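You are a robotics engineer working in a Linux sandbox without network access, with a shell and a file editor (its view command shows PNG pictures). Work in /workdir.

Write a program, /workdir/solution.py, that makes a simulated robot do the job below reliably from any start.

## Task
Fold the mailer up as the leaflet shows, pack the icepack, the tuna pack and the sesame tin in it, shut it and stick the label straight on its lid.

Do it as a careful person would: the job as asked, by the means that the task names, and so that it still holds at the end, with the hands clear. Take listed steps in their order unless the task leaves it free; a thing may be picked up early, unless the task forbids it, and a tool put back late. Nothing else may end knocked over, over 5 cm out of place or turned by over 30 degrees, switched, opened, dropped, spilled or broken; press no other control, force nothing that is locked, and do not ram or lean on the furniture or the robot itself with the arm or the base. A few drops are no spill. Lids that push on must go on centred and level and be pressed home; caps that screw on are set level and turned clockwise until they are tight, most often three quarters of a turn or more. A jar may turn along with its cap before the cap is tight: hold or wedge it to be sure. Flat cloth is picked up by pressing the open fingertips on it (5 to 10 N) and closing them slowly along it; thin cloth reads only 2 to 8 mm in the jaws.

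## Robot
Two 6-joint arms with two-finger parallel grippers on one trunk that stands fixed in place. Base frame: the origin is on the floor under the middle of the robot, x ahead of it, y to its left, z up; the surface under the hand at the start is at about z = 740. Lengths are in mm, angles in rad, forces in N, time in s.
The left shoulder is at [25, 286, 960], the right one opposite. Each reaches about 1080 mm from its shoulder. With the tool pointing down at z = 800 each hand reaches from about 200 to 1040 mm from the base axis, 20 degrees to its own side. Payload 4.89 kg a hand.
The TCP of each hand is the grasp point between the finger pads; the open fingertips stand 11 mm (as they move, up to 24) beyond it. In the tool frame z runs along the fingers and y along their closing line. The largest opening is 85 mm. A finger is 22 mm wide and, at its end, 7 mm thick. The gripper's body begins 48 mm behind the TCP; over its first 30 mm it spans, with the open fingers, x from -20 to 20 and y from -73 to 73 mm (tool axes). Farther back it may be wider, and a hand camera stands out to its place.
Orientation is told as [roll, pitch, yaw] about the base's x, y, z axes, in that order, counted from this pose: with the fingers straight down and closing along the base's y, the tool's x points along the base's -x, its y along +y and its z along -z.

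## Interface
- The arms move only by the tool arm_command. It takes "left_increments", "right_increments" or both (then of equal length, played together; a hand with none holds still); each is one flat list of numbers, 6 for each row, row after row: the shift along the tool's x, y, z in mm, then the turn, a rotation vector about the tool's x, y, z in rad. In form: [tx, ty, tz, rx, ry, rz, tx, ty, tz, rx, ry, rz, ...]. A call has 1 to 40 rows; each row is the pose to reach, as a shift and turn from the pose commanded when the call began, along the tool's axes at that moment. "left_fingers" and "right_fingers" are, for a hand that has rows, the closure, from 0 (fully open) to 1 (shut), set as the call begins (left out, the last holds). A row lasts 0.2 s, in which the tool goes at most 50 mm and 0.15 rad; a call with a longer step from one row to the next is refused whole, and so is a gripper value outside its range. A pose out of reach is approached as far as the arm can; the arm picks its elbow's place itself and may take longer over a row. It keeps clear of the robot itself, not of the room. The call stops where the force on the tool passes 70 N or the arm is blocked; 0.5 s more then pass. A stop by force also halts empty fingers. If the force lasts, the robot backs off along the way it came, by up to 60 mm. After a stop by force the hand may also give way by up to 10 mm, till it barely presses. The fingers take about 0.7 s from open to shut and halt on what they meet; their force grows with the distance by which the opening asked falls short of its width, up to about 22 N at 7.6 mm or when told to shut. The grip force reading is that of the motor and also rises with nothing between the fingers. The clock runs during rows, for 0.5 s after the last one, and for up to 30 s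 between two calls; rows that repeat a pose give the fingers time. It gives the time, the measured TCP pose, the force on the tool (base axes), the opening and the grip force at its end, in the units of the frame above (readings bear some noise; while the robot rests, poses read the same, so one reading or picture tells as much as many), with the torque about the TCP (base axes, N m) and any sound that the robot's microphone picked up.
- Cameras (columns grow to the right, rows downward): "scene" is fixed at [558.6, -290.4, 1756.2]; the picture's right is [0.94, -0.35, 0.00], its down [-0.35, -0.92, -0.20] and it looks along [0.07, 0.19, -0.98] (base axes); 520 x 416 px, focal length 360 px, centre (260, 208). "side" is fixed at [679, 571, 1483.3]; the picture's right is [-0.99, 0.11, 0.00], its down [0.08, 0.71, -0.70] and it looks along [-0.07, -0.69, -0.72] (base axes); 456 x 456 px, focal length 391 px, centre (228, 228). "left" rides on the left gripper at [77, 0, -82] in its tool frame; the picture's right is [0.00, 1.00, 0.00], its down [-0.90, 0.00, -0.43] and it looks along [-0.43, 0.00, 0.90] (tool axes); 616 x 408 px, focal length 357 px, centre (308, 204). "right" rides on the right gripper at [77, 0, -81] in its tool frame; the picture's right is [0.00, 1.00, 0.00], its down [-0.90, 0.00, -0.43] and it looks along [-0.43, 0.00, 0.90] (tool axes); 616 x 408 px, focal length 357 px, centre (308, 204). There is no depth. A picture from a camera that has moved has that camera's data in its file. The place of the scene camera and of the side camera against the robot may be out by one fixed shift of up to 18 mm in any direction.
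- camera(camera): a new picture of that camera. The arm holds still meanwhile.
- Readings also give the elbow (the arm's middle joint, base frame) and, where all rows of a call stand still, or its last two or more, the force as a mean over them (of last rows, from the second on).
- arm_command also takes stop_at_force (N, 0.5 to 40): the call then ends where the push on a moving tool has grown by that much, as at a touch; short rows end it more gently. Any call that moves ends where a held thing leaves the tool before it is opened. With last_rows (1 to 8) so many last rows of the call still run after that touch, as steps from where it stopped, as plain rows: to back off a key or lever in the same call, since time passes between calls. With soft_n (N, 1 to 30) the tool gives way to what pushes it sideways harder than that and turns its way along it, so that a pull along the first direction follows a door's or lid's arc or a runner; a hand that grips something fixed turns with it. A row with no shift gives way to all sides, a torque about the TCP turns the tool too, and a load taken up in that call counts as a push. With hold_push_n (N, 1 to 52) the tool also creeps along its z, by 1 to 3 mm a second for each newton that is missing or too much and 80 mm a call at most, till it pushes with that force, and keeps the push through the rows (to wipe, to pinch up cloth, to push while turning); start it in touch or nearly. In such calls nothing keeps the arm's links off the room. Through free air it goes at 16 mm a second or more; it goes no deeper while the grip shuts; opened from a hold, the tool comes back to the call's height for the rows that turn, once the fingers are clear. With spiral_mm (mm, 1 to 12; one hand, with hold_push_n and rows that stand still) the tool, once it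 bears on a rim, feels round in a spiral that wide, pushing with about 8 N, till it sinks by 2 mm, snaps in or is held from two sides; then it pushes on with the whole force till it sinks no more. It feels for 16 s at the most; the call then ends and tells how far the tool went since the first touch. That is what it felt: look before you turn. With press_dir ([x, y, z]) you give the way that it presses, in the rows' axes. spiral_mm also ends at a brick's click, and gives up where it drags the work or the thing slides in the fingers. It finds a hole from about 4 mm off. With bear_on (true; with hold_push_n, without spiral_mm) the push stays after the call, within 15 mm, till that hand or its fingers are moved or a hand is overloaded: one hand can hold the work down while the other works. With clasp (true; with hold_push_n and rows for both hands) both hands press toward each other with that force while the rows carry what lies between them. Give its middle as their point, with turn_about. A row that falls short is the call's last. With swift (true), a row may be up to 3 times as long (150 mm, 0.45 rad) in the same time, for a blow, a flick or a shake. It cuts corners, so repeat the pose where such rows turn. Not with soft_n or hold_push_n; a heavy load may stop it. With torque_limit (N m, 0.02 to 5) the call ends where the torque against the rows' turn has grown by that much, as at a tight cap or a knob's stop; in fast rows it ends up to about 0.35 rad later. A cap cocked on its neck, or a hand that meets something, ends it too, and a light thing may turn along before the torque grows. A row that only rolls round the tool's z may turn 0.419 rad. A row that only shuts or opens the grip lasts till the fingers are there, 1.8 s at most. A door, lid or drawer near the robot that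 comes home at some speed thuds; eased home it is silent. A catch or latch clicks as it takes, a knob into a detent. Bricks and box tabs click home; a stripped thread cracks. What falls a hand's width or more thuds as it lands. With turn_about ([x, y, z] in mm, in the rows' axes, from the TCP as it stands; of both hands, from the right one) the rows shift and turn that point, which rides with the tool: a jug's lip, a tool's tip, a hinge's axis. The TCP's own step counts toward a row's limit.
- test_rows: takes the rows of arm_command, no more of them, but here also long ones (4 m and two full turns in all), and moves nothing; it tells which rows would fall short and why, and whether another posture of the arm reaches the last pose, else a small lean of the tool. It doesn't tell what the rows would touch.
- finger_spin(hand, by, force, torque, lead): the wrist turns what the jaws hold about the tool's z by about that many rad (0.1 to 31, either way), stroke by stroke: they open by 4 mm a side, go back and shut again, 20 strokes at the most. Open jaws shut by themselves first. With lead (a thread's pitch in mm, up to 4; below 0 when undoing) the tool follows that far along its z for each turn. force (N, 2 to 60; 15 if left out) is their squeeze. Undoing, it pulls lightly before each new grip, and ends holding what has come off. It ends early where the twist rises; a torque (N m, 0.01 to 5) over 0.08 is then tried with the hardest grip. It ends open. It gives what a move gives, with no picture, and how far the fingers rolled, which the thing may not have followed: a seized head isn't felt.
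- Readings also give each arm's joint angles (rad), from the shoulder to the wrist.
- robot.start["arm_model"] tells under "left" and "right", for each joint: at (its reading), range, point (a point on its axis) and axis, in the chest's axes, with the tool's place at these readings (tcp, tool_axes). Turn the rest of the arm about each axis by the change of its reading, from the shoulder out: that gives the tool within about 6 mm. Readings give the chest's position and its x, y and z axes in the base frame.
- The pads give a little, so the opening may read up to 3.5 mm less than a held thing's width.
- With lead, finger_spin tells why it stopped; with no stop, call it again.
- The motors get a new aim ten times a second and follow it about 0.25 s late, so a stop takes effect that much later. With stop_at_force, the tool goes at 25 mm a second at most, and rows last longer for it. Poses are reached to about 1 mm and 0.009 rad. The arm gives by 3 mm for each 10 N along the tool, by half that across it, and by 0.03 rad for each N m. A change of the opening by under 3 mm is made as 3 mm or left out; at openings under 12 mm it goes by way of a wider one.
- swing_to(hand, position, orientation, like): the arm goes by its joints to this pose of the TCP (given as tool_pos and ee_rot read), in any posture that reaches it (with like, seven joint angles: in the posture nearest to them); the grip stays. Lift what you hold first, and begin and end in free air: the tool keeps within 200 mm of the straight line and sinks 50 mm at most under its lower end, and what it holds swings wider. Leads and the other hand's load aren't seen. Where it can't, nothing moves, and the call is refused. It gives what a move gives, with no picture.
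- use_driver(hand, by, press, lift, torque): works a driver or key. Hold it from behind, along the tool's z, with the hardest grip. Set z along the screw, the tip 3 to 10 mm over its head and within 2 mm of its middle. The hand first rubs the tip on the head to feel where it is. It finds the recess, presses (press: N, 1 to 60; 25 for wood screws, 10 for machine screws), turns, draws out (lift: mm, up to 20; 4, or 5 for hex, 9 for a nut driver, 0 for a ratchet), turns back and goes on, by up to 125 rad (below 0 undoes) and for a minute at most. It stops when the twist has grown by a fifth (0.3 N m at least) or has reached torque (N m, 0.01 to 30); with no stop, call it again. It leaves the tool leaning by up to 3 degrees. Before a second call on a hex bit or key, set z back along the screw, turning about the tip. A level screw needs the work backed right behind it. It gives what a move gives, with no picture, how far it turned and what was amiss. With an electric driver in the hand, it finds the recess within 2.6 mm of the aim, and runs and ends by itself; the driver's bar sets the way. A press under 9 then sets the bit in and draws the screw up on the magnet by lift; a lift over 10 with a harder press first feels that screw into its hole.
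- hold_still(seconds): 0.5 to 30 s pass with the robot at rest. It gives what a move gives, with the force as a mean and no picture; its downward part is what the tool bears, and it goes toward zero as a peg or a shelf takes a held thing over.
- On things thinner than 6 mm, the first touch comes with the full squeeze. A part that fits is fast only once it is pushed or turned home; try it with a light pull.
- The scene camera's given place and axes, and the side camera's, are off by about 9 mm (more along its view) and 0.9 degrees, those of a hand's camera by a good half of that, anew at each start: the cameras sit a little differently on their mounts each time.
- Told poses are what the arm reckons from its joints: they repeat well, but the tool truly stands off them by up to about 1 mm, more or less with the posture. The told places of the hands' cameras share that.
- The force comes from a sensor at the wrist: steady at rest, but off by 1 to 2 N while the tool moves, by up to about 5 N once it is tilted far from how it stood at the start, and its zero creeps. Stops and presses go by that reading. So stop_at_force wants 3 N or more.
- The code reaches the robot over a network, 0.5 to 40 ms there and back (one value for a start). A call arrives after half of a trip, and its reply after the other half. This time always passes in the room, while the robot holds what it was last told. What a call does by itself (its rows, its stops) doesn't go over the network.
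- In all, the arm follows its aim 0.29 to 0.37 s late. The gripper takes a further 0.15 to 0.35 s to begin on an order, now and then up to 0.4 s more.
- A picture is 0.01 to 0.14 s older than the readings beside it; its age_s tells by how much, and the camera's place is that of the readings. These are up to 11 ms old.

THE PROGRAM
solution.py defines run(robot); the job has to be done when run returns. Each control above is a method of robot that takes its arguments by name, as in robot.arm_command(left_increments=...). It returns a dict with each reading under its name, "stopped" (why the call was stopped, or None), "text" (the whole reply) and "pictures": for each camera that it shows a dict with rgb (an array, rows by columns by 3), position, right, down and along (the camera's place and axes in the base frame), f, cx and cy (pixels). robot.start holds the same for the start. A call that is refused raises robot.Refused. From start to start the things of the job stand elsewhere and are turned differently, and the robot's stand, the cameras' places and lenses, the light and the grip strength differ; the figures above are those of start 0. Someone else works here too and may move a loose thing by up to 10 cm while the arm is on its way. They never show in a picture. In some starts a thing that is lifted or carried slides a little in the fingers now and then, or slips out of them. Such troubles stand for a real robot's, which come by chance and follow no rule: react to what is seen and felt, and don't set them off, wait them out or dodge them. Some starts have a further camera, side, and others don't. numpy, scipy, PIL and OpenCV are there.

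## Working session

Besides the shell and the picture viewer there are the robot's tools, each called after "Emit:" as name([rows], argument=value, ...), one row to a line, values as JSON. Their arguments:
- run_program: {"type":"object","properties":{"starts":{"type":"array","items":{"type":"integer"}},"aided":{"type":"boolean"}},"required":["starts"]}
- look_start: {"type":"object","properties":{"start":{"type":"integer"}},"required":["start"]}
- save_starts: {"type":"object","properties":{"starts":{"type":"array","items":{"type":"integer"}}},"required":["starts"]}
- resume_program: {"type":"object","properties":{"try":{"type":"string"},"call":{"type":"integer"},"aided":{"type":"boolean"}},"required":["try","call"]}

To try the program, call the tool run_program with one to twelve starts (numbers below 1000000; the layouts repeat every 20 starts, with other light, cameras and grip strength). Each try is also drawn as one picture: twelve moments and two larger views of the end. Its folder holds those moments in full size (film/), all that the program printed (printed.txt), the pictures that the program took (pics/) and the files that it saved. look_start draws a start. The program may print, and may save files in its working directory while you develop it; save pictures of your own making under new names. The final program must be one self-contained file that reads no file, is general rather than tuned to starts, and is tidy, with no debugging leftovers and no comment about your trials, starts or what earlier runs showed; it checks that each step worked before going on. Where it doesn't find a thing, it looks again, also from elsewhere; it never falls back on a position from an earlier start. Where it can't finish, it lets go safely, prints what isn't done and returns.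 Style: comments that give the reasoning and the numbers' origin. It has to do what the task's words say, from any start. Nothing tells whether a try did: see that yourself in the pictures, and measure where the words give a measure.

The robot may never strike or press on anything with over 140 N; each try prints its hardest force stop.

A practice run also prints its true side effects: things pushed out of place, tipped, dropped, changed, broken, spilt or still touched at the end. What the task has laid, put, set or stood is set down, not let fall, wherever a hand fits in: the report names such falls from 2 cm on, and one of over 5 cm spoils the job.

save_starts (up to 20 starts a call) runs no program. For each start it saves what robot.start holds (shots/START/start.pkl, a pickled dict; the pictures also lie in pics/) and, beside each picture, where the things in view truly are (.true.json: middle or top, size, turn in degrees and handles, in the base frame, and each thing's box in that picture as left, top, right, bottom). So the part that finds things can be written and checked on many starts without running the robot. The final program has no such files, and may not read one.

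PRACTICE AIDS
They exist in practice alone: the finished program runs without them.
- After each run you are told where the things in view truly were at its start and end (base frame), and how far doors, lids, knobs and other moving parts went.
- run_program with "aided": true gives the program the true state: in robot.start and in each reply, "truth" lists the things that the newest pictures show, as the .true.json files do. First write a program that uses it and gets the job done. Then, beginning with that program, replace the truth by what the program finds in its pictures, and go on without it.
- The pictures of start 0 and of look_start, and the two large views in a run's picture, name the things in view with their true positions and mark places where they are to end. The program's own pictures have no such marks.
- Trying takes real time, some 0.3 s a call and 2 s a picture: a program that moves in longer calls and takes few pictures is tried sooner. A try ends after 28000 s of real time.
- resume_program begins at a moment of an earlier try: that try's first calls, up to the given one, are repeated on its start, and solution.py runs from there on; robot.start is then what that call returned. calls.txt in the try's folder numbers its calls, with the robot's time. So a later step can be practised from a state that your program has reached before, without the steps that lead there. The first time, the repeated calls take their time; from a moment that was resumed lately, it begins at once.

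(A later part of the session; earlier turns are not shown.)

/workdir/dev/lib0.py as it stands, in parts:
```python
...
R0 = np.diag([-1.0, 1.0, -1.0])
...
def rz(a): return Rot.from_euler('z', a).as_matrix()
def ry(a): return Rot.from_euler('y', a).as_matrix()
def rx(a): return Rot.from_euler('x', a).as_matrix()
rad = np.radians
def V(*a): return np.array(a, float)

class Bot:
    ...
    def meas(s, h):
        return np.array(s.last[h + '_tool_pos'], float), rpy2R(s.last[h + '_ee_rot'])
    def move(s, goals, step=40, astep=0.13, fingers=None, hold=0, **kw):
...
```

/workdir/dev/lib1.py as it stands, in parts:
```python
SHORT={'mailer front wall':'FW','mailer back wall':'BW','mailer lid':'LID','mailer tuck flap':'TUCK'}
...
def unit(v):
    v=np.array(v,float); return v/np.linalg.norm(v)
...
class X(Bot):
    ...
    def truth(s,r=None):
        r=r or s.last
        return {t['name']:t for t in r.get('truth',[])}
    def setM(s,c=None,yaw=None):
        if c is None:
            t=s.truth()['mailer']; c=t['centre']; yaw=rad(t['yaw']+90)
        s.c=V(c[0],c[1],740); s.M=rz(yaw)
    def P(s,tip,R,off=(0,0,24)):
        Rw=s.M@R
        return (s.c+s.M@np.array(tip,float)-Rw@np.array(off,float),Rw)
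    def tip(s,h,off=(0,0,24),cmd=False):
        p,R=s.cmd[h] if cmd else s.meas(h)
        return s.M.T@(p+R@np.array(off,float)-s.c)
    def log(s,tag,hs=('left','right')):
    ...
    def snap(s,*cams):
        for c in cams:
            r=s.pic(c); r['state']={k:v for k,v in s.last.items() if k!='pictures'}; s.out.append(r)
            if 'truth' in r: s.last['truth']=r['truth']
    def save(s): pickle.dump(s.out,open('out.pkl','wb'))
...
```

Emit:
run_program(starts=[0], aided=true)

```text
start 0: the program ran to its end; ended at 29 s after 20 calls; force stops 0; side effects: kit box is still touched; picture: runs/005_start0/film.png
truly, at the start (base frame, mm): mailer middle [672.0, -151.0, 741.0], turned -91.0 degrees; icepack middle [584.0, 214.0, 752.0], turned 107.0 degrees; mailer inside top [676.0, -151.0, 743.0], turned -91.0 degrees; tuna pack middle [743.0, 262.0, 752.0], turned 107.0 degrees; sesame tin middle [664.0, 238.0, 752.0], turned 107.0 degrees; label middle [756.0, -445.0, 815.0], turned -79.0 degrees; mailer right front ear middle [585.0, -257.0, 741.0], turned to -0.0 degrees (shut 90.0, open 0.0); mailer right wall top middle [669.0, -313.0, 741.0], turned to -0.0 degrees (shut 90.0, open 0.0); mailer right inner wall middle [668.0, -350.0, 741.0], turned to -0.0 degrees (shut 90.0, open 0.0); mailer right outer wall middle [669.0, -275.0, 741.0], turned to -0.0 degrees (shut 90.0, open 0.0); mailer front wall middle [586.0, -149.0, 741.0], turned to 0.0 degrees (shut 90.0, open 0.0); goods tray middle [664.0, 238.0, 744.0], turned 107.0 degrees; mailer left inner wall middle [677.0, 48.0, 741.0], turned to -0.0 degrees (shut 90.0, open 0.0); mailer right back ear middle [755.0, -261.0, 741.0], turned to 0.0 degrees (shut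 90.0, open 0.0); mailer left wall top middle [676.0, 11.0, 741.0], turned to -0.0 degrees (shut 90.0, open 0.0); mailer left front ear middle [590.0, -42.0, 741.0], turned to -0.0 degrees (shut 90.0, open 0.0)
truly, at the end (base frame, mm): mailer middle [677.0, -153.0, 741.0], turned -89.0 degrees; icepack middle [584.0, 214.0, 752.0], turned 107.0 degrees; mailer inside top [681.0, -152.0, 743.0], turned -89.0 degrees; tuna pack middle [743.0, 262.0, 752.0], turned 107.0 degrees; sesame tin middle [664.0, 238.0, 752.0], turned 107.0 degrees; label middle [756.0, -445.0, 815.0], turned -79.0 degrees; mailer left outer wall middle [675.0, -29.0, 742.0], turned to 0.0 degrees (shut 90.0, open 0.0); mailer left back ear middle [761.0, -44.0, 742.0], turned to 0.0 degrees (shut 90.0, open 0.0); mailer right front ear middle [594.0, -261.0, 742.0], turned to 0.0 degrees (shut 90.0, open 0.0); mailer front wall middle [591.0, -154.0, 742.0], turned to 0.0 degrees (shut 90.0, open 0.0); mailer left wall top middle [675.0, 9.0, 742.0], turned to -0.0 degrees (shut 90.0, open 0.0); mailer back wall middle [764.0, -151.0, 741.0], turned to -0.0 degrees (shut 90.0, open 0.0); mailer left front ear middle [591.0, -46.0, 742.0], turned to 0.0 degrees (shut 90.0, open 0.0); mailer left inner wall middle [674.0, 47.0, 742.0], turned to -0.0 degrees (shut 90.0, open 0.0); mailer right outer wall middle [679.0, -276.0, 741.0], turned to -0.0 degrees (shut 90.0, open 0.0); mailer left lid wing middle [846.0, -47.0, 742.0], turned to 0.0 degrees (shut 90.0, open 0.0)
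truly, parts that move: mailer right front ear turns from 90 (shut) to 0 (open) degrees: -0 at the start, -0 to -0 on the way, 0 at the end; mailer right wall top turns from 90 (shut) to 0 (open) degrees: -0 at the start, -0 to -0 on the way, -0 at the end; mailer right inner wall turns from 90 (shut) to 0 (open) degrees: -0 at the start, -0 to -0 on the way, -0 at the end; mailer right outer wall turns from 90 (shut) to 0 (open) degrees: -0 at the start, -0 to -0 on the way, -0 at the end; mailer front wall turns from 90 (shut) to 0 (open) degrees: 0 at the start, 0 to 0 on the way, 0 at the end; mailer left inner wall turns from 90 (shut) to 0 (open) degrees: -0 at the start, -0 to -0 on the way, -0 at the end; mailer right back ear turns from 90 (shut) to 0 (open) degrees: 0 at the start, 0 to 0 on the way, 0 at the end; mailer left wall top turns from 90 (shut) to 0 (open) degrees: -0 at the start, -0 to -0 on the way, -0 at the end
 g0.0 | r tip[-135.6  -59.9  120. ] e[-0.6  0.1 -0. ] F[-0.7 -0.8  1.3] g0.0 | M[673.0, -151.0, 741.0] -91.0 t0 
[low] t=8.4 | l tip[14.6 50.2  5.4] e[-0.1  0.1 -0. ] F[-2.5  1.5  2.5] g0.0 | r tip[-141.1  -48.6   15. ] e[-1.1  1.4 -0. ] F[-0.4 -0.5  1.3] g0.0 | M[672.0, -151.0, 741.0] -91.0 t0 
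[touch] t=10.8 STOP(stopped in row 9 (right hand): the force on the tool changed by as much as was asked; the commanded pose now lies on the row's line, as far along as the tool got) | l tip[14.6 50.1  5.6] e[-0.1 -0.   0.2] F[-2.1  0.8  0.6] g0.0 | r tip[-140.4  -49.3    1.7] e[0. 0. 0.] F[-0.2 -0.1  1.9] g0.0 | M[672.0, -151.0, 741.0] -91.0 t0 
[still] t=12.3 | l tip[14.6 50.1  5.7] e[-0.1 -0.   0.3] F[-2.3  0.8  0.2] g0.0 | r tip[-140.5  -49.3    1.7] e[-0.1 -0.   0. ] F[-0.4 -0.2  1.5] g0.0 | M[672.0, -151.0, 741.0] -91.0 t0 
[up] t=13.5 | l tip[14.6 50.2  5.7] e[-0.1  0.1  0.3] F[-2.5  1.   0. ] g0.0 | r tip[-140.9  -50.     2.8] e[-0.9 -0.   0.3] F[-0.6 -0.6  1.4] g0.0 | M[672.0, -151.0, 741.0] -91.0 t0 
[edge] t=17.2 | l tip[14.7 50.2  5.7] e[0.  0.1 0.3] F[-2.1  1.3  0. ] g0.0 | r tip[-125.1  -50.1    2.7] e[-0.1 -0.1  0.2] F[-1.3 -0.3  1. ] g0.0 | M[677.0, -153.0, 742.0] -89.0 t0 
[still] t=18.6 | l tip[14.7 50.2  5.7] e[-0.   0.1  0.3] F[-2.2  1.2  0. ] g0.0 | r tip[-125.1  -50.1    2.7] e[-0.1 -0.1  0.2] F[-1.  -0.3  0.9] g0.0 | M[677.0, -153.0, 742.0] -89.0 t0 
[lift] t=20.4 | l tip[14.7 50.2  5.7] e[-0.   0.1  0.3] F[-2.4  1.2 -0. ] g0.0 | r tip[-123.3  -50.7    8.8] e[ 0.1 -0.7  0.1] F[-0.4 -0.   0.8] g0.0 | M[677.0, -153.0, 741.0] -89.0 t0 
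[lift] t=22.0 | l tip[14.6 50.2  5.7] e[-0.1  0.1  0.3] F[-2.5  1.3 -0. ] g0.0 | r tip[-123.4  -50.5   15.1] e[-0.8 -0.5  0.4] F[-0.6 -0.5  1. ] g0.0 | M[677.0, -153.0, 741.0] -89.0 t0 
[lift] t=24.1 | l tip[14.6 50.2  5.7] e[-0.1  0.1  0.3] F[-2.5  1.3 -0. ] g0.0 | r tip[-119.8  -50.7   26.1] e[-0.3 -0.6 -0.2] F[-0.5 -0.1  0.3] g0.0 | M[677.0, -153.0, 741.0] -89.0 t0 
[lift] t=26.1 | l tip[14.6 50.2  5.7] e[-0.1  0.1  0.3] F[-2.5  1.2 -0. ] g0.0 | r tip[-114.7  -50.3   37.6] e[-0.3 -0.3  0.4] F[-1.2 -0.2  0.7] g0.0 | M[677.0, -153.0, 741.0] -89.0 t0 
[lift] t=28.6 | l tip[14.6 50.2  5.7] e[-0.1  0.1  0.3] F[-2.6  1.2 -0. ] g0.0 | r tip[-103.9  -50.5   51. ] e[-0.6 -0.4 -0.5] F[-0.6 -0.6  0.8] g0.0 | M[677.0, -153.0, 741.0] -89.0 t0 
[x] t=28.6 | l tip[14.6 50.2  5.7] e[-0.1  0.1  0.3] F[-2.6  1.2 -0. ] g0.0 | r tip[-103.9  -50.5   51. ] e[-0.6 -0.4 -0.5] F[-0.6 -0.6  0.8] g0.0 | M[677.0, -153.0, 741.0] -89.0 t0
```

```bash
cd /workdir; head -8 runs/005_start0/printed.txt | cut -c1-400; sed -i 's/o+=f" STOP({r\[.stopped.\]})"/o+=f" STOP({r['"'"'stopped'"'"'][:70]})"/' dev/lib1.py; grep -n STOP dev/lib1.py
cat > dev/e3.py <<'E'
def run(robot):
    b = X(robot); b.setM((672,-151),rad(-1.3))
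    RL=rx(rad(-35))@R0   # leans to the left
    RR=rx(rad(25))@R0
    b.move({'right':[b.P((-135,-60,120),RR)],'left':[b.P((15,60,120),RL)]},fingers={'left':1,'right':1})
    b.move({'left':[b.P((15,30,15),RL),b.P((15,30,0),RL)]},step=10,hold=2); b.log('press',['left'])
    b.move({'right':[b.P((-140,-30,15),RR),b.P((-140,-30,2.5),RR)]},step=20,hold=2); b.log('low')
    r=b.move({'right':[b.P((-125,-30,2.5),RR)]},step=1,stop_at_force=4); b.log('edge')
    t=b.tip('right'); 
    b.move({'right':[b.P(t+V(1,0,0),RR)]},hold=3); b.log('still')
    b.snap('right','scene')
    for a in (3,6,10,20,30,45,60):
        a=rad(a); r_=69.5
        b.move({'right':[b.P(t+V(70.5-r_*np.cos(a),0,r_*np.sin(a)),RR)]},step=3,hold=2); b.log('lift')
    b.snap('right','side'); b.log('x')
    b.save()
E
cat dev/lib0.py dev/lib1.py dev/e3.py > solution.py
```

```text
[above] t=2.3 | l tip[ 14.5  59.8 120.4] e[-0.5 -0.2  0.4] F[-2.9  1.2 -0.9] g0.0 | r tip[-135.6  -60.1  120.4] e[-0.6 -0.1  0.4] F[-0.4 -0.4  1.1] g0.0 | M[672.0, -151.0, 741.0] -91.0 t0 
[low] t=3.6 | l tip[14.6 50.6 14.4] e[-0.4  0.6 -0.6] F[-2.2  1.3 -1. ] g0.0 | r tip[-135.6  -60.   120. ] e[-0.6 -0.  -0. ] F[-0.9 -0.3  1.2] g0.0 | M[672.0, -151.0, 741.0] -91.0 t0 
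[press] t=5.7 STOP(stopped in row 8 (left hand): the force on the tool changed by as much as was asked; the commanded pose now lies on the row's line, as far along as the tool got) | l tip[14.7 50.1  5.4] e[0. 0. 0.] F[-2.8  1.2  2.4] g0.0 | r tip[-135.7  -59.9  120. ] e[-0.7  0.1 -0. ] F[-0.7 -0.9  1. ] g0.0 | M[673.0, -151.0, 741.0] -91.0 t0 
clock: 5.7
left_tool_pos: [688.2, -87.5, 765.1]
left_ee_rot: [-0.61, 0.002, -0.024]
left_contact_force: [-2.8, 1.3, 2.4]
left_moment: [-0.26, -0.24, 0.17]
34:        if r['stopped']: o+=f" STOP({r['stopped'][:70]})"
```

Emit:
run_program(starts=[0], aided=true)

```text
start 0: the program ran to its end; ended at 27 s after 16 calls; force stops 0; side effects: kit box is still touched; picture: runs/006_start0/film.png
truly, at the start (base frame, mm): mailer middle [672.0, -151.0, 741.0], turned -91.0 degrees; icepack middle [584.0, 214.0, 752.0], turned 107.0 degrees; mailer inside top [676.0, -151.0, 743.0], turned -91.0 degrees; tuna pack middle [743.0, 262.0, 752.0], turned 107.0 degrees; sesame tin middle [664.0, 238.0, 752.0], turned 107.0 degrees; label middle [756.0, -445.0, 815.0], turned -79.0 degrees; mailer right front ear middle [585.0, -257.0, 741.0], turned to -0.0 degrees (shut 90.0, open 0.0); mailer right wall top middle [669.0, -313.0, 741.0], turned to -0.0 degrees (shut 90.0, open 0.0); mailer right inner wall middle [668.0, -350.0, 741.0], turned to -0.0 degrees (shut 90.0, open 0.0); mailer right outer wall middle [669.0, -275.0, 741.0], turned to -0.0 degrees (shut 90.0, open 0.0); mailer front wall middle [586.0, -149.0, 741.0], turned to 0.0 degrees (shut 90.0, open 0.0); goods tray middle [664.0, 238.0, 744.0], turned 107.0 degrees; mailer left inner wall middle [677.0, 48.0, 741.0], turned to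 -0.0 degrees (shut 90.0, open 0.0); mailer right back ear middle [755.0, -261.0, 741.0], turned to 0.0 degrees (shut 90.0, open 0.0); mailer left wall top middle [676.0, 11.0, 741.0], turned to -0.0 degrees (shut 90.0, open 0.0); mailer left front ear middle [590.0, -42.0, 741.0], turned to -0.0 degrees (shut 90.0, open 0.0)
truly, at the end (base frame, mm): mailer middle [674.0, -151.0, 741.0], turned -91.0 degrees; icepack middle [584.0, 214.0, 752.0], turned 107.0 degrees; mailer inside top [678.0, -151.0, 743.0], turned -91.0 degrees; tuna pack middle [743.0, 262.0, 752.0], turned 107.0 degrees; sesame tin middle [664.0, 238.0, 752.0], turned 107.0 degrees; label middle [756.0, -445.0, 815.0], turned -79.0 degrees; mailer left outer wall middle [675.0, -28.0, 742.0], turned to 0.0 degrees (shut 90.0, open 0.0); mailer back wall middle [761.0, -152.0, 741.0], turned to -0.0 degrees (shut 90.0, open 0.0); mailer front wall middle [588.0, -150.0, 742.0], turned to 0.9 degrees (shut 90.0, open 0.0); mailer left back ear middle [760.0, -45.0, 742.0], turned to 0.0 degrees (shut 90.0, open 0.0); mailer right front ear middle [588.0, -258.0, 742.0], turned to 0.0 degrees (shut 90.0, open 0.0); mailer left front ear middle [590.0, -43.0, 742.0], turned to 0.0 degrees (shut 90.0, open 0.0); mailer left wall top middle [676.0, 10.0, 742.0], turned to -0.0 degrees (shut 90.0, open 0.0); mailer right outer wall middle [673.0, -275.0, 741.0], turned to -0.0 degrees (shut 90.0, open 0.0); mailer left inner wall middle [676.0, 48.0, 742.0], turned to -0.0 degrees (shut 90.0, open 0.0); mailer lid middle [845.0, -153.0, 741.0], turned to 0.0 degrees (shut 90.0, open 0.0)
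truly, parts that move: mailer right front ear turns from 90 (shut) to 0 (open) degrees: -0 at the start, -0 to -0 on the way, 0 at the end; mailer right wall top turns from 90 (shut) to 0 (open) degrees: -0 at the start, -0 to -0 on the way, -0 at the end; mailer right inner wall turns from 90 (shut) to 0 (open) degrees: -0 at the start, -0 to -0 on the way, -0 at the end; mailer right outer wall turns from 90 (shut) to 0 (open) degrees: -0 at the start, -0 to -0 on the way, -0 at the end; mailer front wall turns from 90 (shut) to 0 (open) degrees: 0 at the start, 0 to 0.9 on the way, 0.9 at the end; mailer left inner wall turns from 90 (shut) to 0 (open) degrees: -0 at the start, -0 to -0 on the way, -0 at the end; mailer right back ear turns from 90 (shut) to 0 (open) degrees: 0 at the start, 0 to 0 on the way, 0 at the end; mailer left wall top turns from 90 (shut) to 0 (open) degrees: -0 at the start, -0 to -0 on the way, -0 at the end
[press] t=6.0 | l tip[14.7 29.7  4.5] e[-0.3 -0.3  4.5] F[-5.2  2.4  9. ] g0.0 | M[672.0, -151.0, 741.0] -91.0 t0 
[low] t=8.4 | l tip[14.7 29.7  4.5] e[-0.3 -0.3  4.5] F[-5.4  2.1  9.8] g0.0 | r tip[-140.2  -29.8    2.9] e[-0.2  0.2  0.4] F[-0.8  0.1  1.3] g0.0 | M[672.0, -151.0, 741.0] -91.0 t0 
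[edge] t=11.6 STOP(stopped in row 13 (right hand): the force on the tool changed by as mu) | l tip[15.7 30.   5.5] e[0.7 0.  5.5] F[-2.1  1.1  1.4] g0.0 | r tip[-130.   -29.8    2.6] e[0. 0. 0.] F[-0.9 -0.7  1.3] g0.0 | M[674.0, -151.0, 741.0] -91.0 t0 
[still] t=13.0 | l tip[15.7 30.   5.5] e[0.7 0.  5.5] F[-1.8  1.1  1.6] g0.0 | r tip[-129.4  -30.     2.7] e[-0.4 -0.2  0.1] F[-2.3 -0.9  1.4] g0.0 | M[674.0, -151.0, 741.0] -91.0 t0 
[lift] t=14.6 | l tip[15.7 30.1  5.5] e[0.7 0.1 5.5] F[-1.8  1.2  1.7] g0.0 | r tip[-129.5  -29.9    6.2] e[-0.6 -0.1 -0.1] F[-0.5 -0.1  1.1] g0.0 | M[674.0, -151.0, 741.0] -91.0 t0 FW=1
[lift] t=16.0 | l tip[15.6 30.1  5.5] e[0.6 0.1 5.5] F[-1.9  1.3  1.8] g0.0 | r tip[-128.5  -30.3    9.8] e[ 0.2 -0.5 -0.1] F[-0.8 -0.4  1.2] g0.0 | M[674.0, -151.0, 741.0] -91.0 t0 FW=1
[lift] t=17.5 | l tip[15.6 30.1  5.5] e[0.6 0.1 5.5] F[-2.   1.3  1.8] g0.0 | r tip[-128.3  -29.6   15.4] e[-0.3  0.2  0.7] F[-0.7 -0.1  1. ] g0.0 | M[674.0, -151.0, 741.0] -91.0 t0 FW=1
[lift] t=19.5 | l tip[15.6 30.1  5.5] e[0.6 0.1 5.5] F[-2.   1.4  1.8] g0.0 | r tip[-124.7  -30.    26.4] e[ 0.2 -0.2  0. ] F[-0.2 -0.2  1. ] g0.0 | M[674.0, -151.0, 741.0] -91.0 t0 FW=1
[lift] t=21.6 | l tip[15.5 30.1  5.5] e[0.5 0.1 5.5] F[-2.2  1.5  1.9] g0.0 | r tip[-120.3  -30.4   37.7] e[-0.6 -0.6  0.3] F[-1.2 -0.5  1. ] g0.0 | M[674.0, -151.0, 741.0] -91.0 t0 FW=1
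[lift] t=24.1 | l tip[15.5 30.1  5.5] e[0.5 0.1 5.5] F[-2.2  1.4  1.9] g0.0 | r tip[-109.   -30.6   51.6] e[-0.3 -0.9 -0.2] F[-0.6 -0.1  0.4] g0.0 | M[674.0, -151.0, 741.0] -91.0 t0 FW=1
[lift] t=26.5 | l tip[15.5 30.1  5.5] e[0.5 0.1 5.5] F[-2.2  1.4  1.9] g0.0 | r tip[-95.  -30.1  63. ] e[-0.7 -0.3  0.2] F[-0.8 -0.5  1.4] g0.0 | M[674.0, -151.0, 741.0] -91.0 t0 FW=1
[x] t=26.5 | l tip[15.5 30.1  5.5] e[0.5 0.1 5.5] F[-2.2  1.4  1.9] g0.0 | r tip[-95.  -30.1  63. ] e[-0.7 -0.3  0.2] F[-0.8 -0.5  1.4] g0.0 | M[674.0, -151.0, 741.0] -91.0 t0 FW=1
```

```bash
cd /workdir; cat >> dev/lib1.py <<'E'
def _dir(s,h,d): return [float(v) for v in s.cmd[h][1].T@s.M@unit(d)]
X.dir=_dir
def _bear(s,h,n,d=(0,0,-1),rows=8):
    s.move({h:[s.cmd[h]]},hold=rows,hold_push_n=n,bear_on=True,press_dir=s.dir(h,d)); 
X.bear=_bear
E
cat > dev/e3.py <<'E'
def run(robot):
    b = X(robot); b.setM((672,-151),rad(-1.3))
    RL=rx(rad(-35))@R0   # leans to the left
    RR=rx(rad(25))@R0
    b.move({'right':[b.P((-135,-60,120),RR)],'left':[b.P((15,60,120),RL)]},fingers={'left':1,'right':1})
    b.move({'left':[b.P((15,20,20),RL),b.P((15,20,6),RL)]},step=20,hold=1); b.bear('left',25); b.log('press',['left']); print(b.last['text'][:200])
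    b.move({'right':[b.P((-140,-30,15),RR),b.P((-140,-30,2.5),RR)]},step=20,hold=2); b.log('low')
    r=b.move({'right':[b.P((-125,-30,2.5),RR)]},step=1,stop_at_force=4); b.log('edge')
    t=b.tip('right'); 
    b.move({'right':[b.P(t+V(1.5,0,0),RR)]},hold=3); b.log('still')
    for a in (3,6,10,20,30,45,60):
        a=rad(a); r_=69
        b.move({'right':[b.P(t+V(70.5-r_*np.cos(a),0,r_*np.sin(a)),RR)]},step=3,hold=2); b.log('lift')
    b.snap('right','side'); b.log('x')
    b.save()
E
cat dev/lib0.py dev/lib1.py dev/e3.py > solution.py
```

```text
(no output)
```

Emit:
run_program(starts=[0], aided=true)

```text
start 0: the program ran to its end; ended at 27 s after 15 calls; force stops 0; side effects: kit box is still touched; picture: runs/007_start0/film.png
truly, at the start (base frame, mm): mailer middle [672.0, -151.0, 741.0], turned -91.0 degrees; icepack middle [584.0, 214.0, 752.0], turned 107.0 degrees; mailer inside top [676.0, -151.0, 743.0], turned -91.0 degrees; tuna pack middle [743.0, 262.0, 752.0], turned 107.0 degrees; sesame tin middle [664.0, 238.0, 752.0], turned 107.0 degrees; label middle [756.0, -445.0, 815.0], turned -79.0 degrees; mailer right front ear middle [585.0, -257.0, 741.0], turned to -0.0 degrees (shut 90.0, open 0.0); mailer right wall top middle [669.0, -313.0, 741.0], turned to -0.0 degrees (shut 90.0, open 0.0); mailer right inner wall middle [668.0, -350.0, 741.0], turned to -0.0 degrees (shut 90.0, open 0.0); mailer right outer wall middle [669.0, -275.0, 741.0], turned to -0.0 degrees (shut 90.0, open 0.0); mailer front wall middle [586.0, -149.0, 741.0], turned to 0.0 degrees (shut 90.0, open 0.0); goods tray middle [664.0, 238.0, 744.0], turned 107.0 degrees; mailer left inner wall middle [677.0, 48.0, 741.0], turned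 to -0.0 degrees (shut 90.0, open 0.0); mailer right back ear middle [755.0, -261.0, 741.0], turned to 0.0 degrees (shut 90.0, open 0.0); mailer left wall top middle [676.0, 11.0, 741.0], turned to -0.0 degrees (shut 90.0, open 0.0); mailer left front ear middle [590.0, -42.0, 741.0], turned to -0.0 degrees (shut 90.0, open 0.0)
truly, at the end (base frame, mm): mailer middle [673.0, -151.0, 741.0], turned -91.0 degrees; icepack middle [584.0, 214.0, 752.0], turned 107.0 degrees; mailer inside top [677.0, -151.0, 743.0], turned -91.0 degrees; tuna pack middle [743.0, 262.0, 752.0], turned 107.0 degrees; sesame tin middle [664.0, 238.0, 752.0], turned 107.0 degrees; label middle [756.0, -445.0, 815.0], turned -79.0 degrees; mailer back wall middle [760.0, -153.0, 741.0], turned to 0.0 degrees (shut 90.0, open 0.0); mailer front wall middle [587.0, -149.0, 742.0], turned to 0.7 degrees (shut 90.0, open 0.0); mailer left outer wall middle [676.0, -28.0, 742.0], turned to 0.0 degrees (shut 90.0, open 0.0); mailer left back ear middle [761.0, -45.0, 742.0], turned to 0.0 degrees (shut 90.0, open 0.0); mailer right front ear middle [586.0, -257.0, 742.0], turned to 0.0 degrees (shut 90.0, open 0.0); mailer left front ear middle [591.0, -42.0, 742.0], turned to 0.0 degrees (shut 90.0, open 0.0); mailer left wall top middle [677.0, 11.0, 742.0], turned to -0.0 degrees (shut 90.0, open 0.0); mailer right outer wall middle [671.0, -275.0, 742.0], turned to 0.0 degrees (shut 90.0, open 0.0); mailer right back ear middle [756.0, -261.0, 742.0], turned to 0.0 degrees (shut 90.0, open 0.0); mailer lid middle [845.0, -155.0, 741.0], turned to -0.0 degrees (shut 90.0, open 0.0)
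truly, parts that move: mailer right front ear turns from 90 (shut) to 0 (open) degrees: -0 at the start, -0 to -0 on the way, 0 at the end; mailer right wall top turns from 90 (shut) to 0 (open) degrees: -0 at the start, -0 to -0 on the way, -0 at the end; mailer right inner wall turns from 90 (shut) to 0 (open) degrees: -0 at the start, -0 to -0 on the way, -0 at the end; mailer right outer wall turns from 90 (shut) to 0 (open) degrees: -0 at the start, -0 to -0 on the way, 0 at the end; mailer front wall turns from 90 (shut) to 0 (open) degrees: 0 at the start, 0 to 4 on the way, 0.7 at the end; mailer left inner wall turns from 90 (shut) to 0 (open) degrees: -0 at the start, -0 to -0 on the way, -0 at the end; mailer right back ear turns from 90 (shut) to 0 (open) degrees: 0 at the start, 0 to 0 on the way, 0 at the end; mailer left wall top turns from 90 (shut) to 0 (open) degrees: -0 at the start, -0 to -0 on the way, -0 at the end
[press] t=7.0 | l tip[14.7 19.7  4.5] e[-0.3 -0.3 -1.5] F[-8.9  3.7 20.6] g0.0 | M[672.0, -151.0, 741.0] -91.0 t0 
clock: 7.0
left_tool_pos: [687.5, -117.7, 764.0]
left_ee_rot: [-0.622, -0.002, -0.026]
left_contact_force: [-10.0, 3.8, 24.6]
left_mean force: [-8.83, 3.86, 20.55]
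left_still pressing with: 25
left_mo
[low] t=9.5 | l tip[14.8 19.7  4.5] e[-0.2 -0.3 -1.5] F[-9.9  3.4 24.7] g0.0 | r tip[-140.4  -29.4    3.1] e[-0.4  0.6  0.6] F[ 0.  -0.5  1.2] g0.0 | M[672.0, -151.0, 741.0] -91.0 t0 
[edge] t=12.5 STOP(stopped in row 12 (right hand): the force on the tool changed by as mu) | l tip[15.3 20.1  4.5] e[ 0.3  0.1 -1.5] F[-8.6  4.6 24.5] g0.0 | r tip[-130.9  -29.9    3.3] e[0. 0. 0.] F[-0.9 -0.1  0.4] g0.0 | M[673.0, -151.0, 741.0] -91.0 t0 
[still] t=13.9 | l tip[15.3 20.1  4.5] e[ 0.3  0.1 -1.5] F[-8.1  4.1 24.2] g0.0 | r tip[-130.7  -29.1    3. ] e[-1.3  0.8 -0.3] F[-4.2 -0.2  1. ] g0.0 | M[673.0, -151.0, 741.0] -91.0 t0 
[lift] t=15.4 | l tip[15.5 20.1  4.5] e[ 0.5  0.1 -1.5] F[-7.9  4.  24.2] g0.0 | r tip[-130.2  -29.7    6.1] e[-0.9  0.2 -0.8] F[-4.2  0.4  0.2] g0.0 | M[673.0, -151.0, 741.0] -91.0 t0 FW=2
[lift] t=16.8 | l tip[15.4 20.1  4.5] e[ 0.4  0.1 -1.5] F[-7.7  3.9 24.2] g0.0 | r tip[-130.3  -29.5    9.4] e[-1.2  0.4 -1.1] F[-2.4  0.  -0.3] g0.0 | M[673.0, -151.0, 741.0] -91.0 t0 FW=4
[lift] t=18.3 | l tip[15.5 20.   4.5] e[ 0.5 -0.  -1.5] F[-7.7  3.9 24.2] g0.0 | r tip[-128.8  -29.2   15. ] e[-0.5  0.7 -0.3] F[-0.4 -0.5  0.8] g0.0 | M[673.0, -151.0, 741.0] -91.0 t0 FW=1
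[lift] t=20.4 | l tip[15.5 20.   4.5] e[ 0.5 -0.  -1.5] F[-7.6  3.8 24.2] g0.0 | r tip[-125.5  -29.8   26.8] e[-0.3  0.1 -0.1] F[-0.3 -0.   0.8] g0.0 | M[673.0, -151.0, 741.0] -91.0 t0 FW=1
[lift] t=22.4 | l tip[15.5 20.   4.5] e[ 0.5 -0.  -1.5] F[-7.4  3.8 24.2] g0.0 | r tip[-120.3  -29.4   37.1] e[-0.2  0.5 -0.7] F[-0.8 -0.4  0.6] g0.0 | M[673.0, -151.0, 741.0] -91.0 t0 FW=1
[lift] t=24.9 | l tip[15.6 20.   4.5] e[ 0.6 -0.  -1.5] F[-7.3  3.7 24.1] g0.0 | r tip[-109.2  -29.5   52.2] e[-0.   0.4  0.1] F[-0.6 -0.3  1.6] g0.0 | M[673.0, -151.0, 741.0] -91.0 t0 FW=1
[lift] t=27.3 | l tip[15.6 20.   4.5] e[ 0.6 -0.  -1.5] F[-7.2  3.6 24.1] g0.0 | r tip[-95.5 -29.6  63. ] e[-0.6  0.3 -0.1] F[-0.7 -0.3  1. ] g0.0 | M[673.0, -151.0, 741.0] -91.0 t0 FW=1
[x] t=27.3 | l tip[15.6 20.   4.5] e[ 0.6 -0.  -1.5] F[-7.2  3.6 24.1] g0.0 | r tip[-95.5 -29.6  63. ] e[-0.6  0.3 -0.1] F[-0.7 -0.3  1. ] g0.0 | M[673.0, -151.0, 741.0] -91.0 t0 FW=1
```

```bash
cd /workdir; cat > dev/e3.py <<'E'
def run(robot):
    b = X(robot); b.setM((672,-151),rad(-1.3))
    RL=rx(rad(-35))@R0   # leans to the left
    RR=rx(rad(25))@R0
    b.move({'right':[b.P((-135,-60,120),RR)],'left':[b.P((15,60,120),RL)]},fingers={'left':1,'right':1})
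    b.move({'left':[b.P((25,20,20),RL),b.P((25,20,6),RL)]},step=20,hold=1); b.bear('left',30)
    b.move({'right':[b.P((-136,-30,15),RR),b.P((-136,-30,2),RR)]},step=20,hold=2); b.log('low')
    b.move({'right':[b.cmd['right']]},hold=8,hold_push_n=8,press_dir=b.dir('right',(1,0,0))); b.log('push')
    b.cmd['right']=b.meas('right'); t=b.tip('right'); a0=0
    for a in (5,10,20,30):
        a=rad(a); am=(a+a0)/2
        d=V(np.sin(am),0,np.cos(am))*70.5*(a-a0); a0=a
        b.move({'right':[b.P(b.tip('right')+d,RR)]},step=2,hold=1,hold_push_n=8,press_dir=b.dir('right',(np.cos(am),0,-np.sin(am)))); b.log('lift')
        b.cmd['right']=b.meas('right')
    b.snap('right','side'); b.log('x')
    b.save()
E
cat dev/lib0.py dev/lib1.py dev/e3.py > solution.py
```

```text
(no output)
```

Emit:
run_program(starts=[0], aided=true)

```text
start 0: the program ran to its end; ended at 20 s after 11 calls; force stops 0; side effects: kit box is still touched; picture: runs/008_start0/film.png
truly, at the start (base frame, mm): mailer middle [672.0, -151.0, 741.0], turned -91.0 degrees; icepack middle [584.0, 214.0, 752.0], turned 107.0 degrees; mailer inside top [676.0, -151.0, 743.0], turned -91.0 degrees; tuna pack middle [743.0, 262.0, 752.0], turned 107.0 degrees; sesame tin middle [664.0, 238.0, 752.0], turned 107.0 degrees; label middle [756.0, -445.0, 815.0], turned -79.0 degrees; mailer right front ear middle [585.0, -257.0, 741.0], turned to -0.0 degrees (shut 90.0, open 0.0); mailer right wall top middle [669.0, -313.0, 741.0], turned to -0.0 degrees (shut 90.0, open 0.0); mailer right inner wall middle [668.0, -350.0, 741.0], turned to -0.0 degrees (shut 90.0, open 0.0); mailer right outer wall middle [669.0, -275.0, 741.0], turned to -0.0 degrees (shut 90.0, open 0.0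); mailer front wall middle [586.0, -149.0, 741.0], turned to 0.0 degrees (shut 90.0, open 0.0); goods tray middle [664.0, 238.0, 744.0], turned 107.0 degrees; mailer left inner wall middle [677.0, 48.0, 741.0], turned to -0.0 degrees (shut 90.0, open 0.0); mailer right back ear middle [755.0, -261.0, 741.0], turned to 0.0 degrees (shut 90.0, open 0.0); mailer left wall top middle [676.0, 11.0, 741.0], turned to -0.0 degrees (shut 90.0, open 0.0); mailer left front ear middle [590.0, -42.0, 741.0], turned to -0.0 degrees (shut 90.0, open 0.0)
truly, at the end (base frame, mm): mailer middle [675.0, -151.0, 741.0], turned -91.0 degrees; icepack middle [584.0, 214.0, 752.0], turned 107.0 degrees; mailer inside top [679.0, -151.0, 743.0], turned -91.0 degrees; tuna pack middle [743.0, 262.0, 752.0], turned 107.0 degrees; sesame tin middle [664.0, 238.0, 752.0], turned 107.0 degrees; label middle [756.0, -445.0, 815.0], turned -79.0 degrees; mailer front wall middle [588.0, -150.0, 741.0], turned to 0.0 degrees (shut 90.0, open 0.0); mailer back wall middle [761.0, -152.0, 741.0], turned to 0.0 degrees (shut 90.0, open 0.0); mailer right front ear middle [588.0, -258.0, 742.0], turned to 0.0 degrees (shut 90.0, open 0.0); mailer left outer wall middle [676.0, -28.0, 742.0], turned to 0.0 degrees (shut 90.0, open 0.0); mailer left back ear middle [761.0, -45.0, 742.0], turned to 0.0 degrees (shut 90.0, open 0.0); mailer left wall top middle [677.0, 11.0, 742.0], turned to -0.0 degrees (shut 90.0, open 0.0); mailer left front ear middle [591.0, -42.0, 742.0], turned to 0.0 degrees (shut 90.0, open 0.0); mailer right outer wall middle [673.0, -275.0, 742.0], turned to 0.0 degrees (shut 90.0, open 0.0); mailer lid middle [846.0, -154.0, 741.0], turned to -0.0 degrees (shut 90.0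, open 0.0); mailer right back ear middle [758.0, -260.0, 742.0], turned to 0.0 degrees (shut 90.0, open 0.0)
truly, parts that move: mailer right front ear turns from 90 (shut) to 0 (open) degrees: -0 at the start, -0 to -0 on the way, 0 at the end; mailer right wall top turns from 90 (shut) to 0 (open) degrees: -0 at the start, -0 to -0 on the way, -0 at the end; mailer right inner wall turns from 90 (shut) to 0 (open) degrees: -0 at the start, -0 to -0 on the way, -0 at the end; mailer right outer wall turns from 90 (shut) to 0 (open) degrees: -0 at the start, -0 to -0 on the way, 0 at the end; mailer front wall turns from 90 (shut) to 0 (open) degrees: 0 at the start, 0 to 4.6 on the way, 0 at the end; mailer left inner wall turns from 90 (shut) to 0 (open) degrees: -0 at the start, -0 to -0 on the way, -0 at the end; mailer right back ear turns from 90 (shut) to 0 (open) degrees: 0 at the start, 0 to 0 on the way, 0 at the end; mailer left wall top turns from 90 (shut) to 0 (open) degrees: -0 at the start, -0 to -0 on the way, -0 at the end
[low] t=9.5 | l tip[24.5 20.1  4.5] e[-0.5  0.1 -1.5] F[-11.9   3.7  29.7] g0.0 | r tip[-136.5  -29.6    2.6] e[-0.5  0.4  0.6] F[-0.3 -0.7  1.1] g0.0 | M[673.0, -151.0, 741.0] -91.0 t0 
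[push] t=11.9 | l tip[25.8 20.8  4.5] e[ 0.8  0.8 -1.5] F[-9.7  4.1 30. ] g0.0 | r tip[-129.5  -29.9    2.3] e[6.5 0.1 0.3] F[-4.4 -1.4  1.3] g0.0 | M[674.0, -151.0, 741.0] -91.0 t0 
[lift] t=13.6 | l tip[26.  20.7  4.5] e[ 1.   0.7 -1.5] F[-7.1  4.1 29.3] g0.0 | r tip[-128.9  -30.     7.9] e[ 0.3 -0.1 -0.5] F[-7.9 -1.4  0.4] g0.0 | M[674.0, -151.0, 741.0] -91.0 t0 FW=5
[lift] t=15.5 | l tip[26.1 20.7  4.5] e[ 1.1  0.7 -1.5] F[-7.1  3.8 29.6] g0.0 | r tip[-125.8  -29.3   14.7] e[2.4 0.7 0.6] F[-0.7 -0.1  0.9] g0.0 | M[675.0, -151.0, 741.0] -91.0 t0 
[lift] t=17.7 | l tip[26.2 20.7  4.5] e[ 1.2  0.7 -1.5] F[-7.2  4.3 29.7] g0.0 | r tip[-112.5  -29.4   23.7] e[10.1 -0.1 -2.9] F[-0.3 -0.6  0.8] g0.0 | M[675.0, -151.0, 741.0] -91.0 t0 
[lift] t=20.0 | l tip[26.2 20.7  4.5] e[ 1.2  0.7 -1.5] F[-6.9  3.7 29.5] g0.0 | r tip[-98.7 -29.5  31.4] e[ 8.6 -0.  -3.4] F[-0.7 -0.4  1.6] g0.0 | M[675.0, -151.0, 741.0] -91.0 t0 
[x] t=20.0 | l tip[26.2 20.7  4.5] e[ 1.2  0.7 -1.5] F[-6.9  3.7 29.5] g0.0 | r tip[-98.7 -29.5  31.4] e[0. 0. 0.] F[-0.7 -0.4  1.6] g0.0 | M[675.0, -151.0, 741.0] -91.0 t0
```

```bash
cd /workdir; cat >> dev/lib1.py <<'E'
def tipz(gap):
    # fingertip distance beyond the TCP as a function of the opening
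    y=gap/2+12.5
    return 24-(57.1*np.cos(np.arcsin(0/57.1))-np.sqrt(57.1**2-(gap/2-5.0)**2))*0.93+0.2
def ang(b,k):
    n=[n for n,v in SHORT.items() if v==k][0]; T=b.truth()
    return T[n]['now'] if n in T else np.nan
E
cat > dev/e3.py <<'E'
def run(robot):
    b = X(robot); b.setM((672,-151),rad(-1.3))
    RL=rx(rad(-35))@R0   # leans to the left
    b.move({'right':[b.P((-135,-60,120),rz(rad(90))@R0)],'left':[b.P((15,60,120),RL)]},fingers={'left':1,'right':0.45})
    b.move({'left':[b.P((35,20,20),RL),b.P((35,20,6),RL)]},step=20,hold=1); b.bear('left',35)
    g=b.last['right_finger_gap']; print(g,tipz(g))
    for lean,pre,step in ((8,3,2),(15,3,2),(8,5,5),(20,5,5)):
        RR=ry(rad(-lean))@rz(rad(90))@R0
        s=np.sign(RR[0,1])
        off=(0,-s*g/2,tipz(g))
        b.move({'right':[b.P((-132,-30,30),RR,off),b.P((-132,-30,8),RR,off)]},step=20)
        b.move({'right':[b.P((-132,-30,-5),RR,off)]},step=1.5,stop_at_force=3)
        t=b.tip('right',off); print('lean',lean,'table',t)
        b.move({'right':[b.P(t+V(20,0,0.2),RR,off)]},step=1,stop_at_force=4)
        t=b.tip('right',off); print('edge',t)
        b.move({'right':[b.P(t+V(pre,0,0),RR,off)]},hold=2); b.log('pre',['right'])
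        for A in ((2,4,6),(8,10,12),):
            b.move({'right':[b.P(t+V(70.5-(70.5-pre)*np.cos(rad(a)),0,(70.5-pre)*np.sin(rad(a))),RR,off) for a in A]},step=step); b.log('lift',['right'])
        if ang(b,'FW')>8: break
    b.snap('right','side'); b.log('x')
    b.save()
E
cat dev/lib0.py dev/lib1.py dev/e3.py > solution.py
```

```text
(no output)
```

Emit:
run_program(starts=[0], aided=true)

```text
start 0: the program ran to its end; ended at 22 s after 11 calls; force stops 0; side effects: kit box is still touched; kit box front is still touched; picture: runs/009_start0/film.png
truly, at the start (base frame, mm): mailer middle [672.0, -151.0, 741.0], turned -91.0 degrees; icepack middle [584.0, 214.0, 752.0], turned 107.0 degrees; mailer inside top [676.0, -151.0, 743.0], turned -91.0 degrees; tuna pack middle [743.0, 262.0, 752.0], turned 107.0 degrees; sesame tin middle [664.0, 238.0, 752.0], turned 107.0 degrees; label middle [756.0, -445.0, 815.0], turned -79.0 degrees; mailer right front ear middle [585.0, -257.0, 741.0], turned to -0.0 degrees (shut 90.0, open 0.0); mailer right wall top middle [669.0, -313.0, 741.0], turned to -0.0 degrees (shut 90.0, open 0.0); mailer right inner wall middle [668.0, -350.0, 741.0], turned to -0.0 degrees (shut 90.0, open 0.0); mailer right outer wall middle [669.0, -275.0, 741.0], turned to -0.0 degrees (shut 90.0, open 0.0); mailer front wall middle [586.0, -149.0, 741.0], turned to 0.0 degrees (shut 90.0, open 0.0); goods tray middle [664.0, 238.0, 744.0], turned 107.0 degrees; mailer left inner wall middle [677.0, 48.0, 741.0], turned to -0.0 degrees (shut 90.0, open 0.0); mailer right back ear middle [755.0, -261.0, 741.0], turned to 0.0 degrees (shut 90.0, open 0.0); mailer left wall top middle [676.0, 11.0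, 741.0], turned to -0.0 degrees (shut 90.0, open 0.0); mailer left front ear middle [590.0, -42.0, 741.0], turned to -0.0 degrees (shut 90.0, open 0.0)
truly, at the end (base frame, mm): mailer middle [674.0, -151.0, 741.0], turned -91.0 degrees; icepack middle [584.0, 214.0, 752.0], turned 107.0 degrees; mailer inside top [678.0, -151.0, 743.0], turned -91.0 degrees; tuna pack middle [743.0, 262.0, 752.0], turned 107.0 degrees; sesame tin middle [664.0, 238.0, 752.0], turned 107.0 degrees; label middle [756.0, -445.0, 815.0], turned -79.0 degrees; mailer front wall middle [588.0, -150.0, 748.0], turned to 10.7 degrees (shut 90.0, open 0.0); mailer back wall middle [761.0, -153.0, 742.0], turned to 0.0 degrees (shut 90.0, open 0.0); mailer right front ear middle [587.0, -257.0, 748.0], turned to 0.0 degrees (shut 90.0, open 0.0); mailer left back ear middle [761.0, -45.0, 742.0], turned to 0.0 degrees (shut 90.0, open 0.0); mailer left outer wall middle [676.0, -28.0, 742.0], turned to 0.0 degrees (shut 90.0, open 0.0); mailer left wall top middle [677.0, 10.0, 742.0], turned to 0.0 degrees (shut 90.0, open 0.0); mailer left front ear middle [592.0, -42.0, 748.0], turned to 0.0 degrees (shut 90.0, open 0.0); mailer right outer wall middle [672.0, -275.0, 742.0], turned to 0.0 degrees (shut 90.0, open 0.0); mailer lid middle [845.0, -155.0, 742.0], turned to -0.0 degrees (shut 90.0, open 0.0); mailer right back ear middle [757.0, -261.0, 742.0], turned to 0.0 degrees (shut 90.0, open 0.0)
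truly, parts that move: mailer right front ear turns from 90 (shut) to 0 (open) degrees: -0 at the start, -0 to -0 on the way, 0 at the end; mailer right wall top turns from 90 (shut) to 0 (open) degrees: -0 at the start, -0 to -0 on the way, -0 at the end; mailer right inner wall turns from 90 (shut) to 0 (open) degrees: -0 at the start, -0 to -0 on the way, -0 at the end; mailer right outer wall turns from 90 (shut) to 0 (open) degrees: -0 at the start, -0 to -0 on the way, 0 at the end; mailer front wall turns from 90 (shut) to 0 (open) degrees: 0 at the start, 0 to 10.7 on the way, 10.7 at the end; mailer left inner wall turns from 90 (shut) to 0 (open) degrees: -0 at the start, -0 to -0 on the way, -0 at the end; mailer right back ear turns from 90 (shut) to 0 (open) degrees: 0 at the start, 0 to 0 on the way, 0 at the end; mailer left wall top turns from 90 (shut) to 0 (open) degrees: -0 at the start, -0 to -0 on the way, 0 at the end
47.4 21.271512733059996
lean 8 table [-131.72954755  -29.72951978    1.40894837]
edge [-119.459363    -29.3504887     1.32943601]
[pre] t=18.0 | r tip[-93.8 -29.8   1.8] e[-1.2 -0.5 -0.1] F[-6.3 -0.5  1.4] g48.8 | M[674.0, -151.0, 741.0] -91.0 t0 
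[lift] t=19.9 | r tip[-93.5 -29.8   8.3] e[-1.3 -0.5 -0.7] F[-5.1 -1.  -0.4] g48.5 | M[674.0, -151.0, 741.0] -91.0 t0 FW=6
[lift] t=21.7 | r tip[-92.3 -30.   14.6] e[-1.2 -0.7 -1.3] F[-6.8 -0.7 -1.8] g48.8 | M[674.0, -151.0, 741.0] -91.0 t0 FW=11
[x] t=21.7 | l tip[36.  20.5  4.4] e[ 1.   0.5 -1.6] F[-8.7  3.8 34.3] g0.0 | r tip[-92.3 -30.   14.6] e[-1.2 -0.7 -1.3] F[-6.8 -0.7 -1.8] g48.8 | M[674.0, -151.0, 741.0] -91.0 t0 FW=11
```

```bash
cd /workdir; cat > dev/e4.py <<'E'
def run(robot):
    b = X(robot); b.setM((674,-151),rad(-1.3))
    g=47.4
    RR=ry(rad(-8))@rz(rad(90))@R0
    s=np.sign(RR[0,1]); off=(0,-s*g/2,tipz(g))
    def arc(a,r,dz=0): return V(-51.5-r*np.cos(rad(a)),-30,1.5+r*np.sin(rad(a))+dz)
    def lg(t):
        b.log(t,['right'])
    b.move({'right':[b.P(arc(a,68.5),RR,off) for a in (14,18,22,26,30)]},step=3); lg('30')
    t=b.tip('right',off)
    b.move({'right':[b.P(t+V(-15,0,-3),RR,off)]},step=3,hold=3); lg('rel')
    a=ang(b,'FW')
    b.move({'right':[b.P(arc(a,76,-10),RR,off)]},step=5); lg('under')
    b.move({'right':[b.P(arc(x,70,-10),RR,off) for x in np.arange(a,61,5)]},step=5,hold=1); lg('60')
    b.move({'right':[b.P(arc(x,74,-10),RR,off) for x in np.arange(55,30,-5)]},step=5,hold=3); lg('rel')
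    for A in (90,110,130):
        b.move({'right':[b.P(arc(x,70,-10)+V(-1.5,0,0),RR,off) for x in np.arange(40,81,5)]+[b.P(arc(x,60)+V(-1.5,0,0),RR,off) for x in np.arange(85,A+1,5)]},step=5,hold=1); lg(A)
        b.move({'right':[b.P(arc(x,60)+V(-1.5,0,0),RR,off) for x in np.arange(A,81,-5)]+[b.P(arc(x,73,-10),RR,off) for x in np.arange(80,39,-5)]},step=5,hold=3); lg('rel')
        b.last=robot.hold_still(seconds=5); lg('wait')
    b.snap('right','side'); b.log('x')
    b.save()
E
cat dev/lib0.py dev/lib1.py dev/e4.py > solution.py
```

```text
(no output)
```

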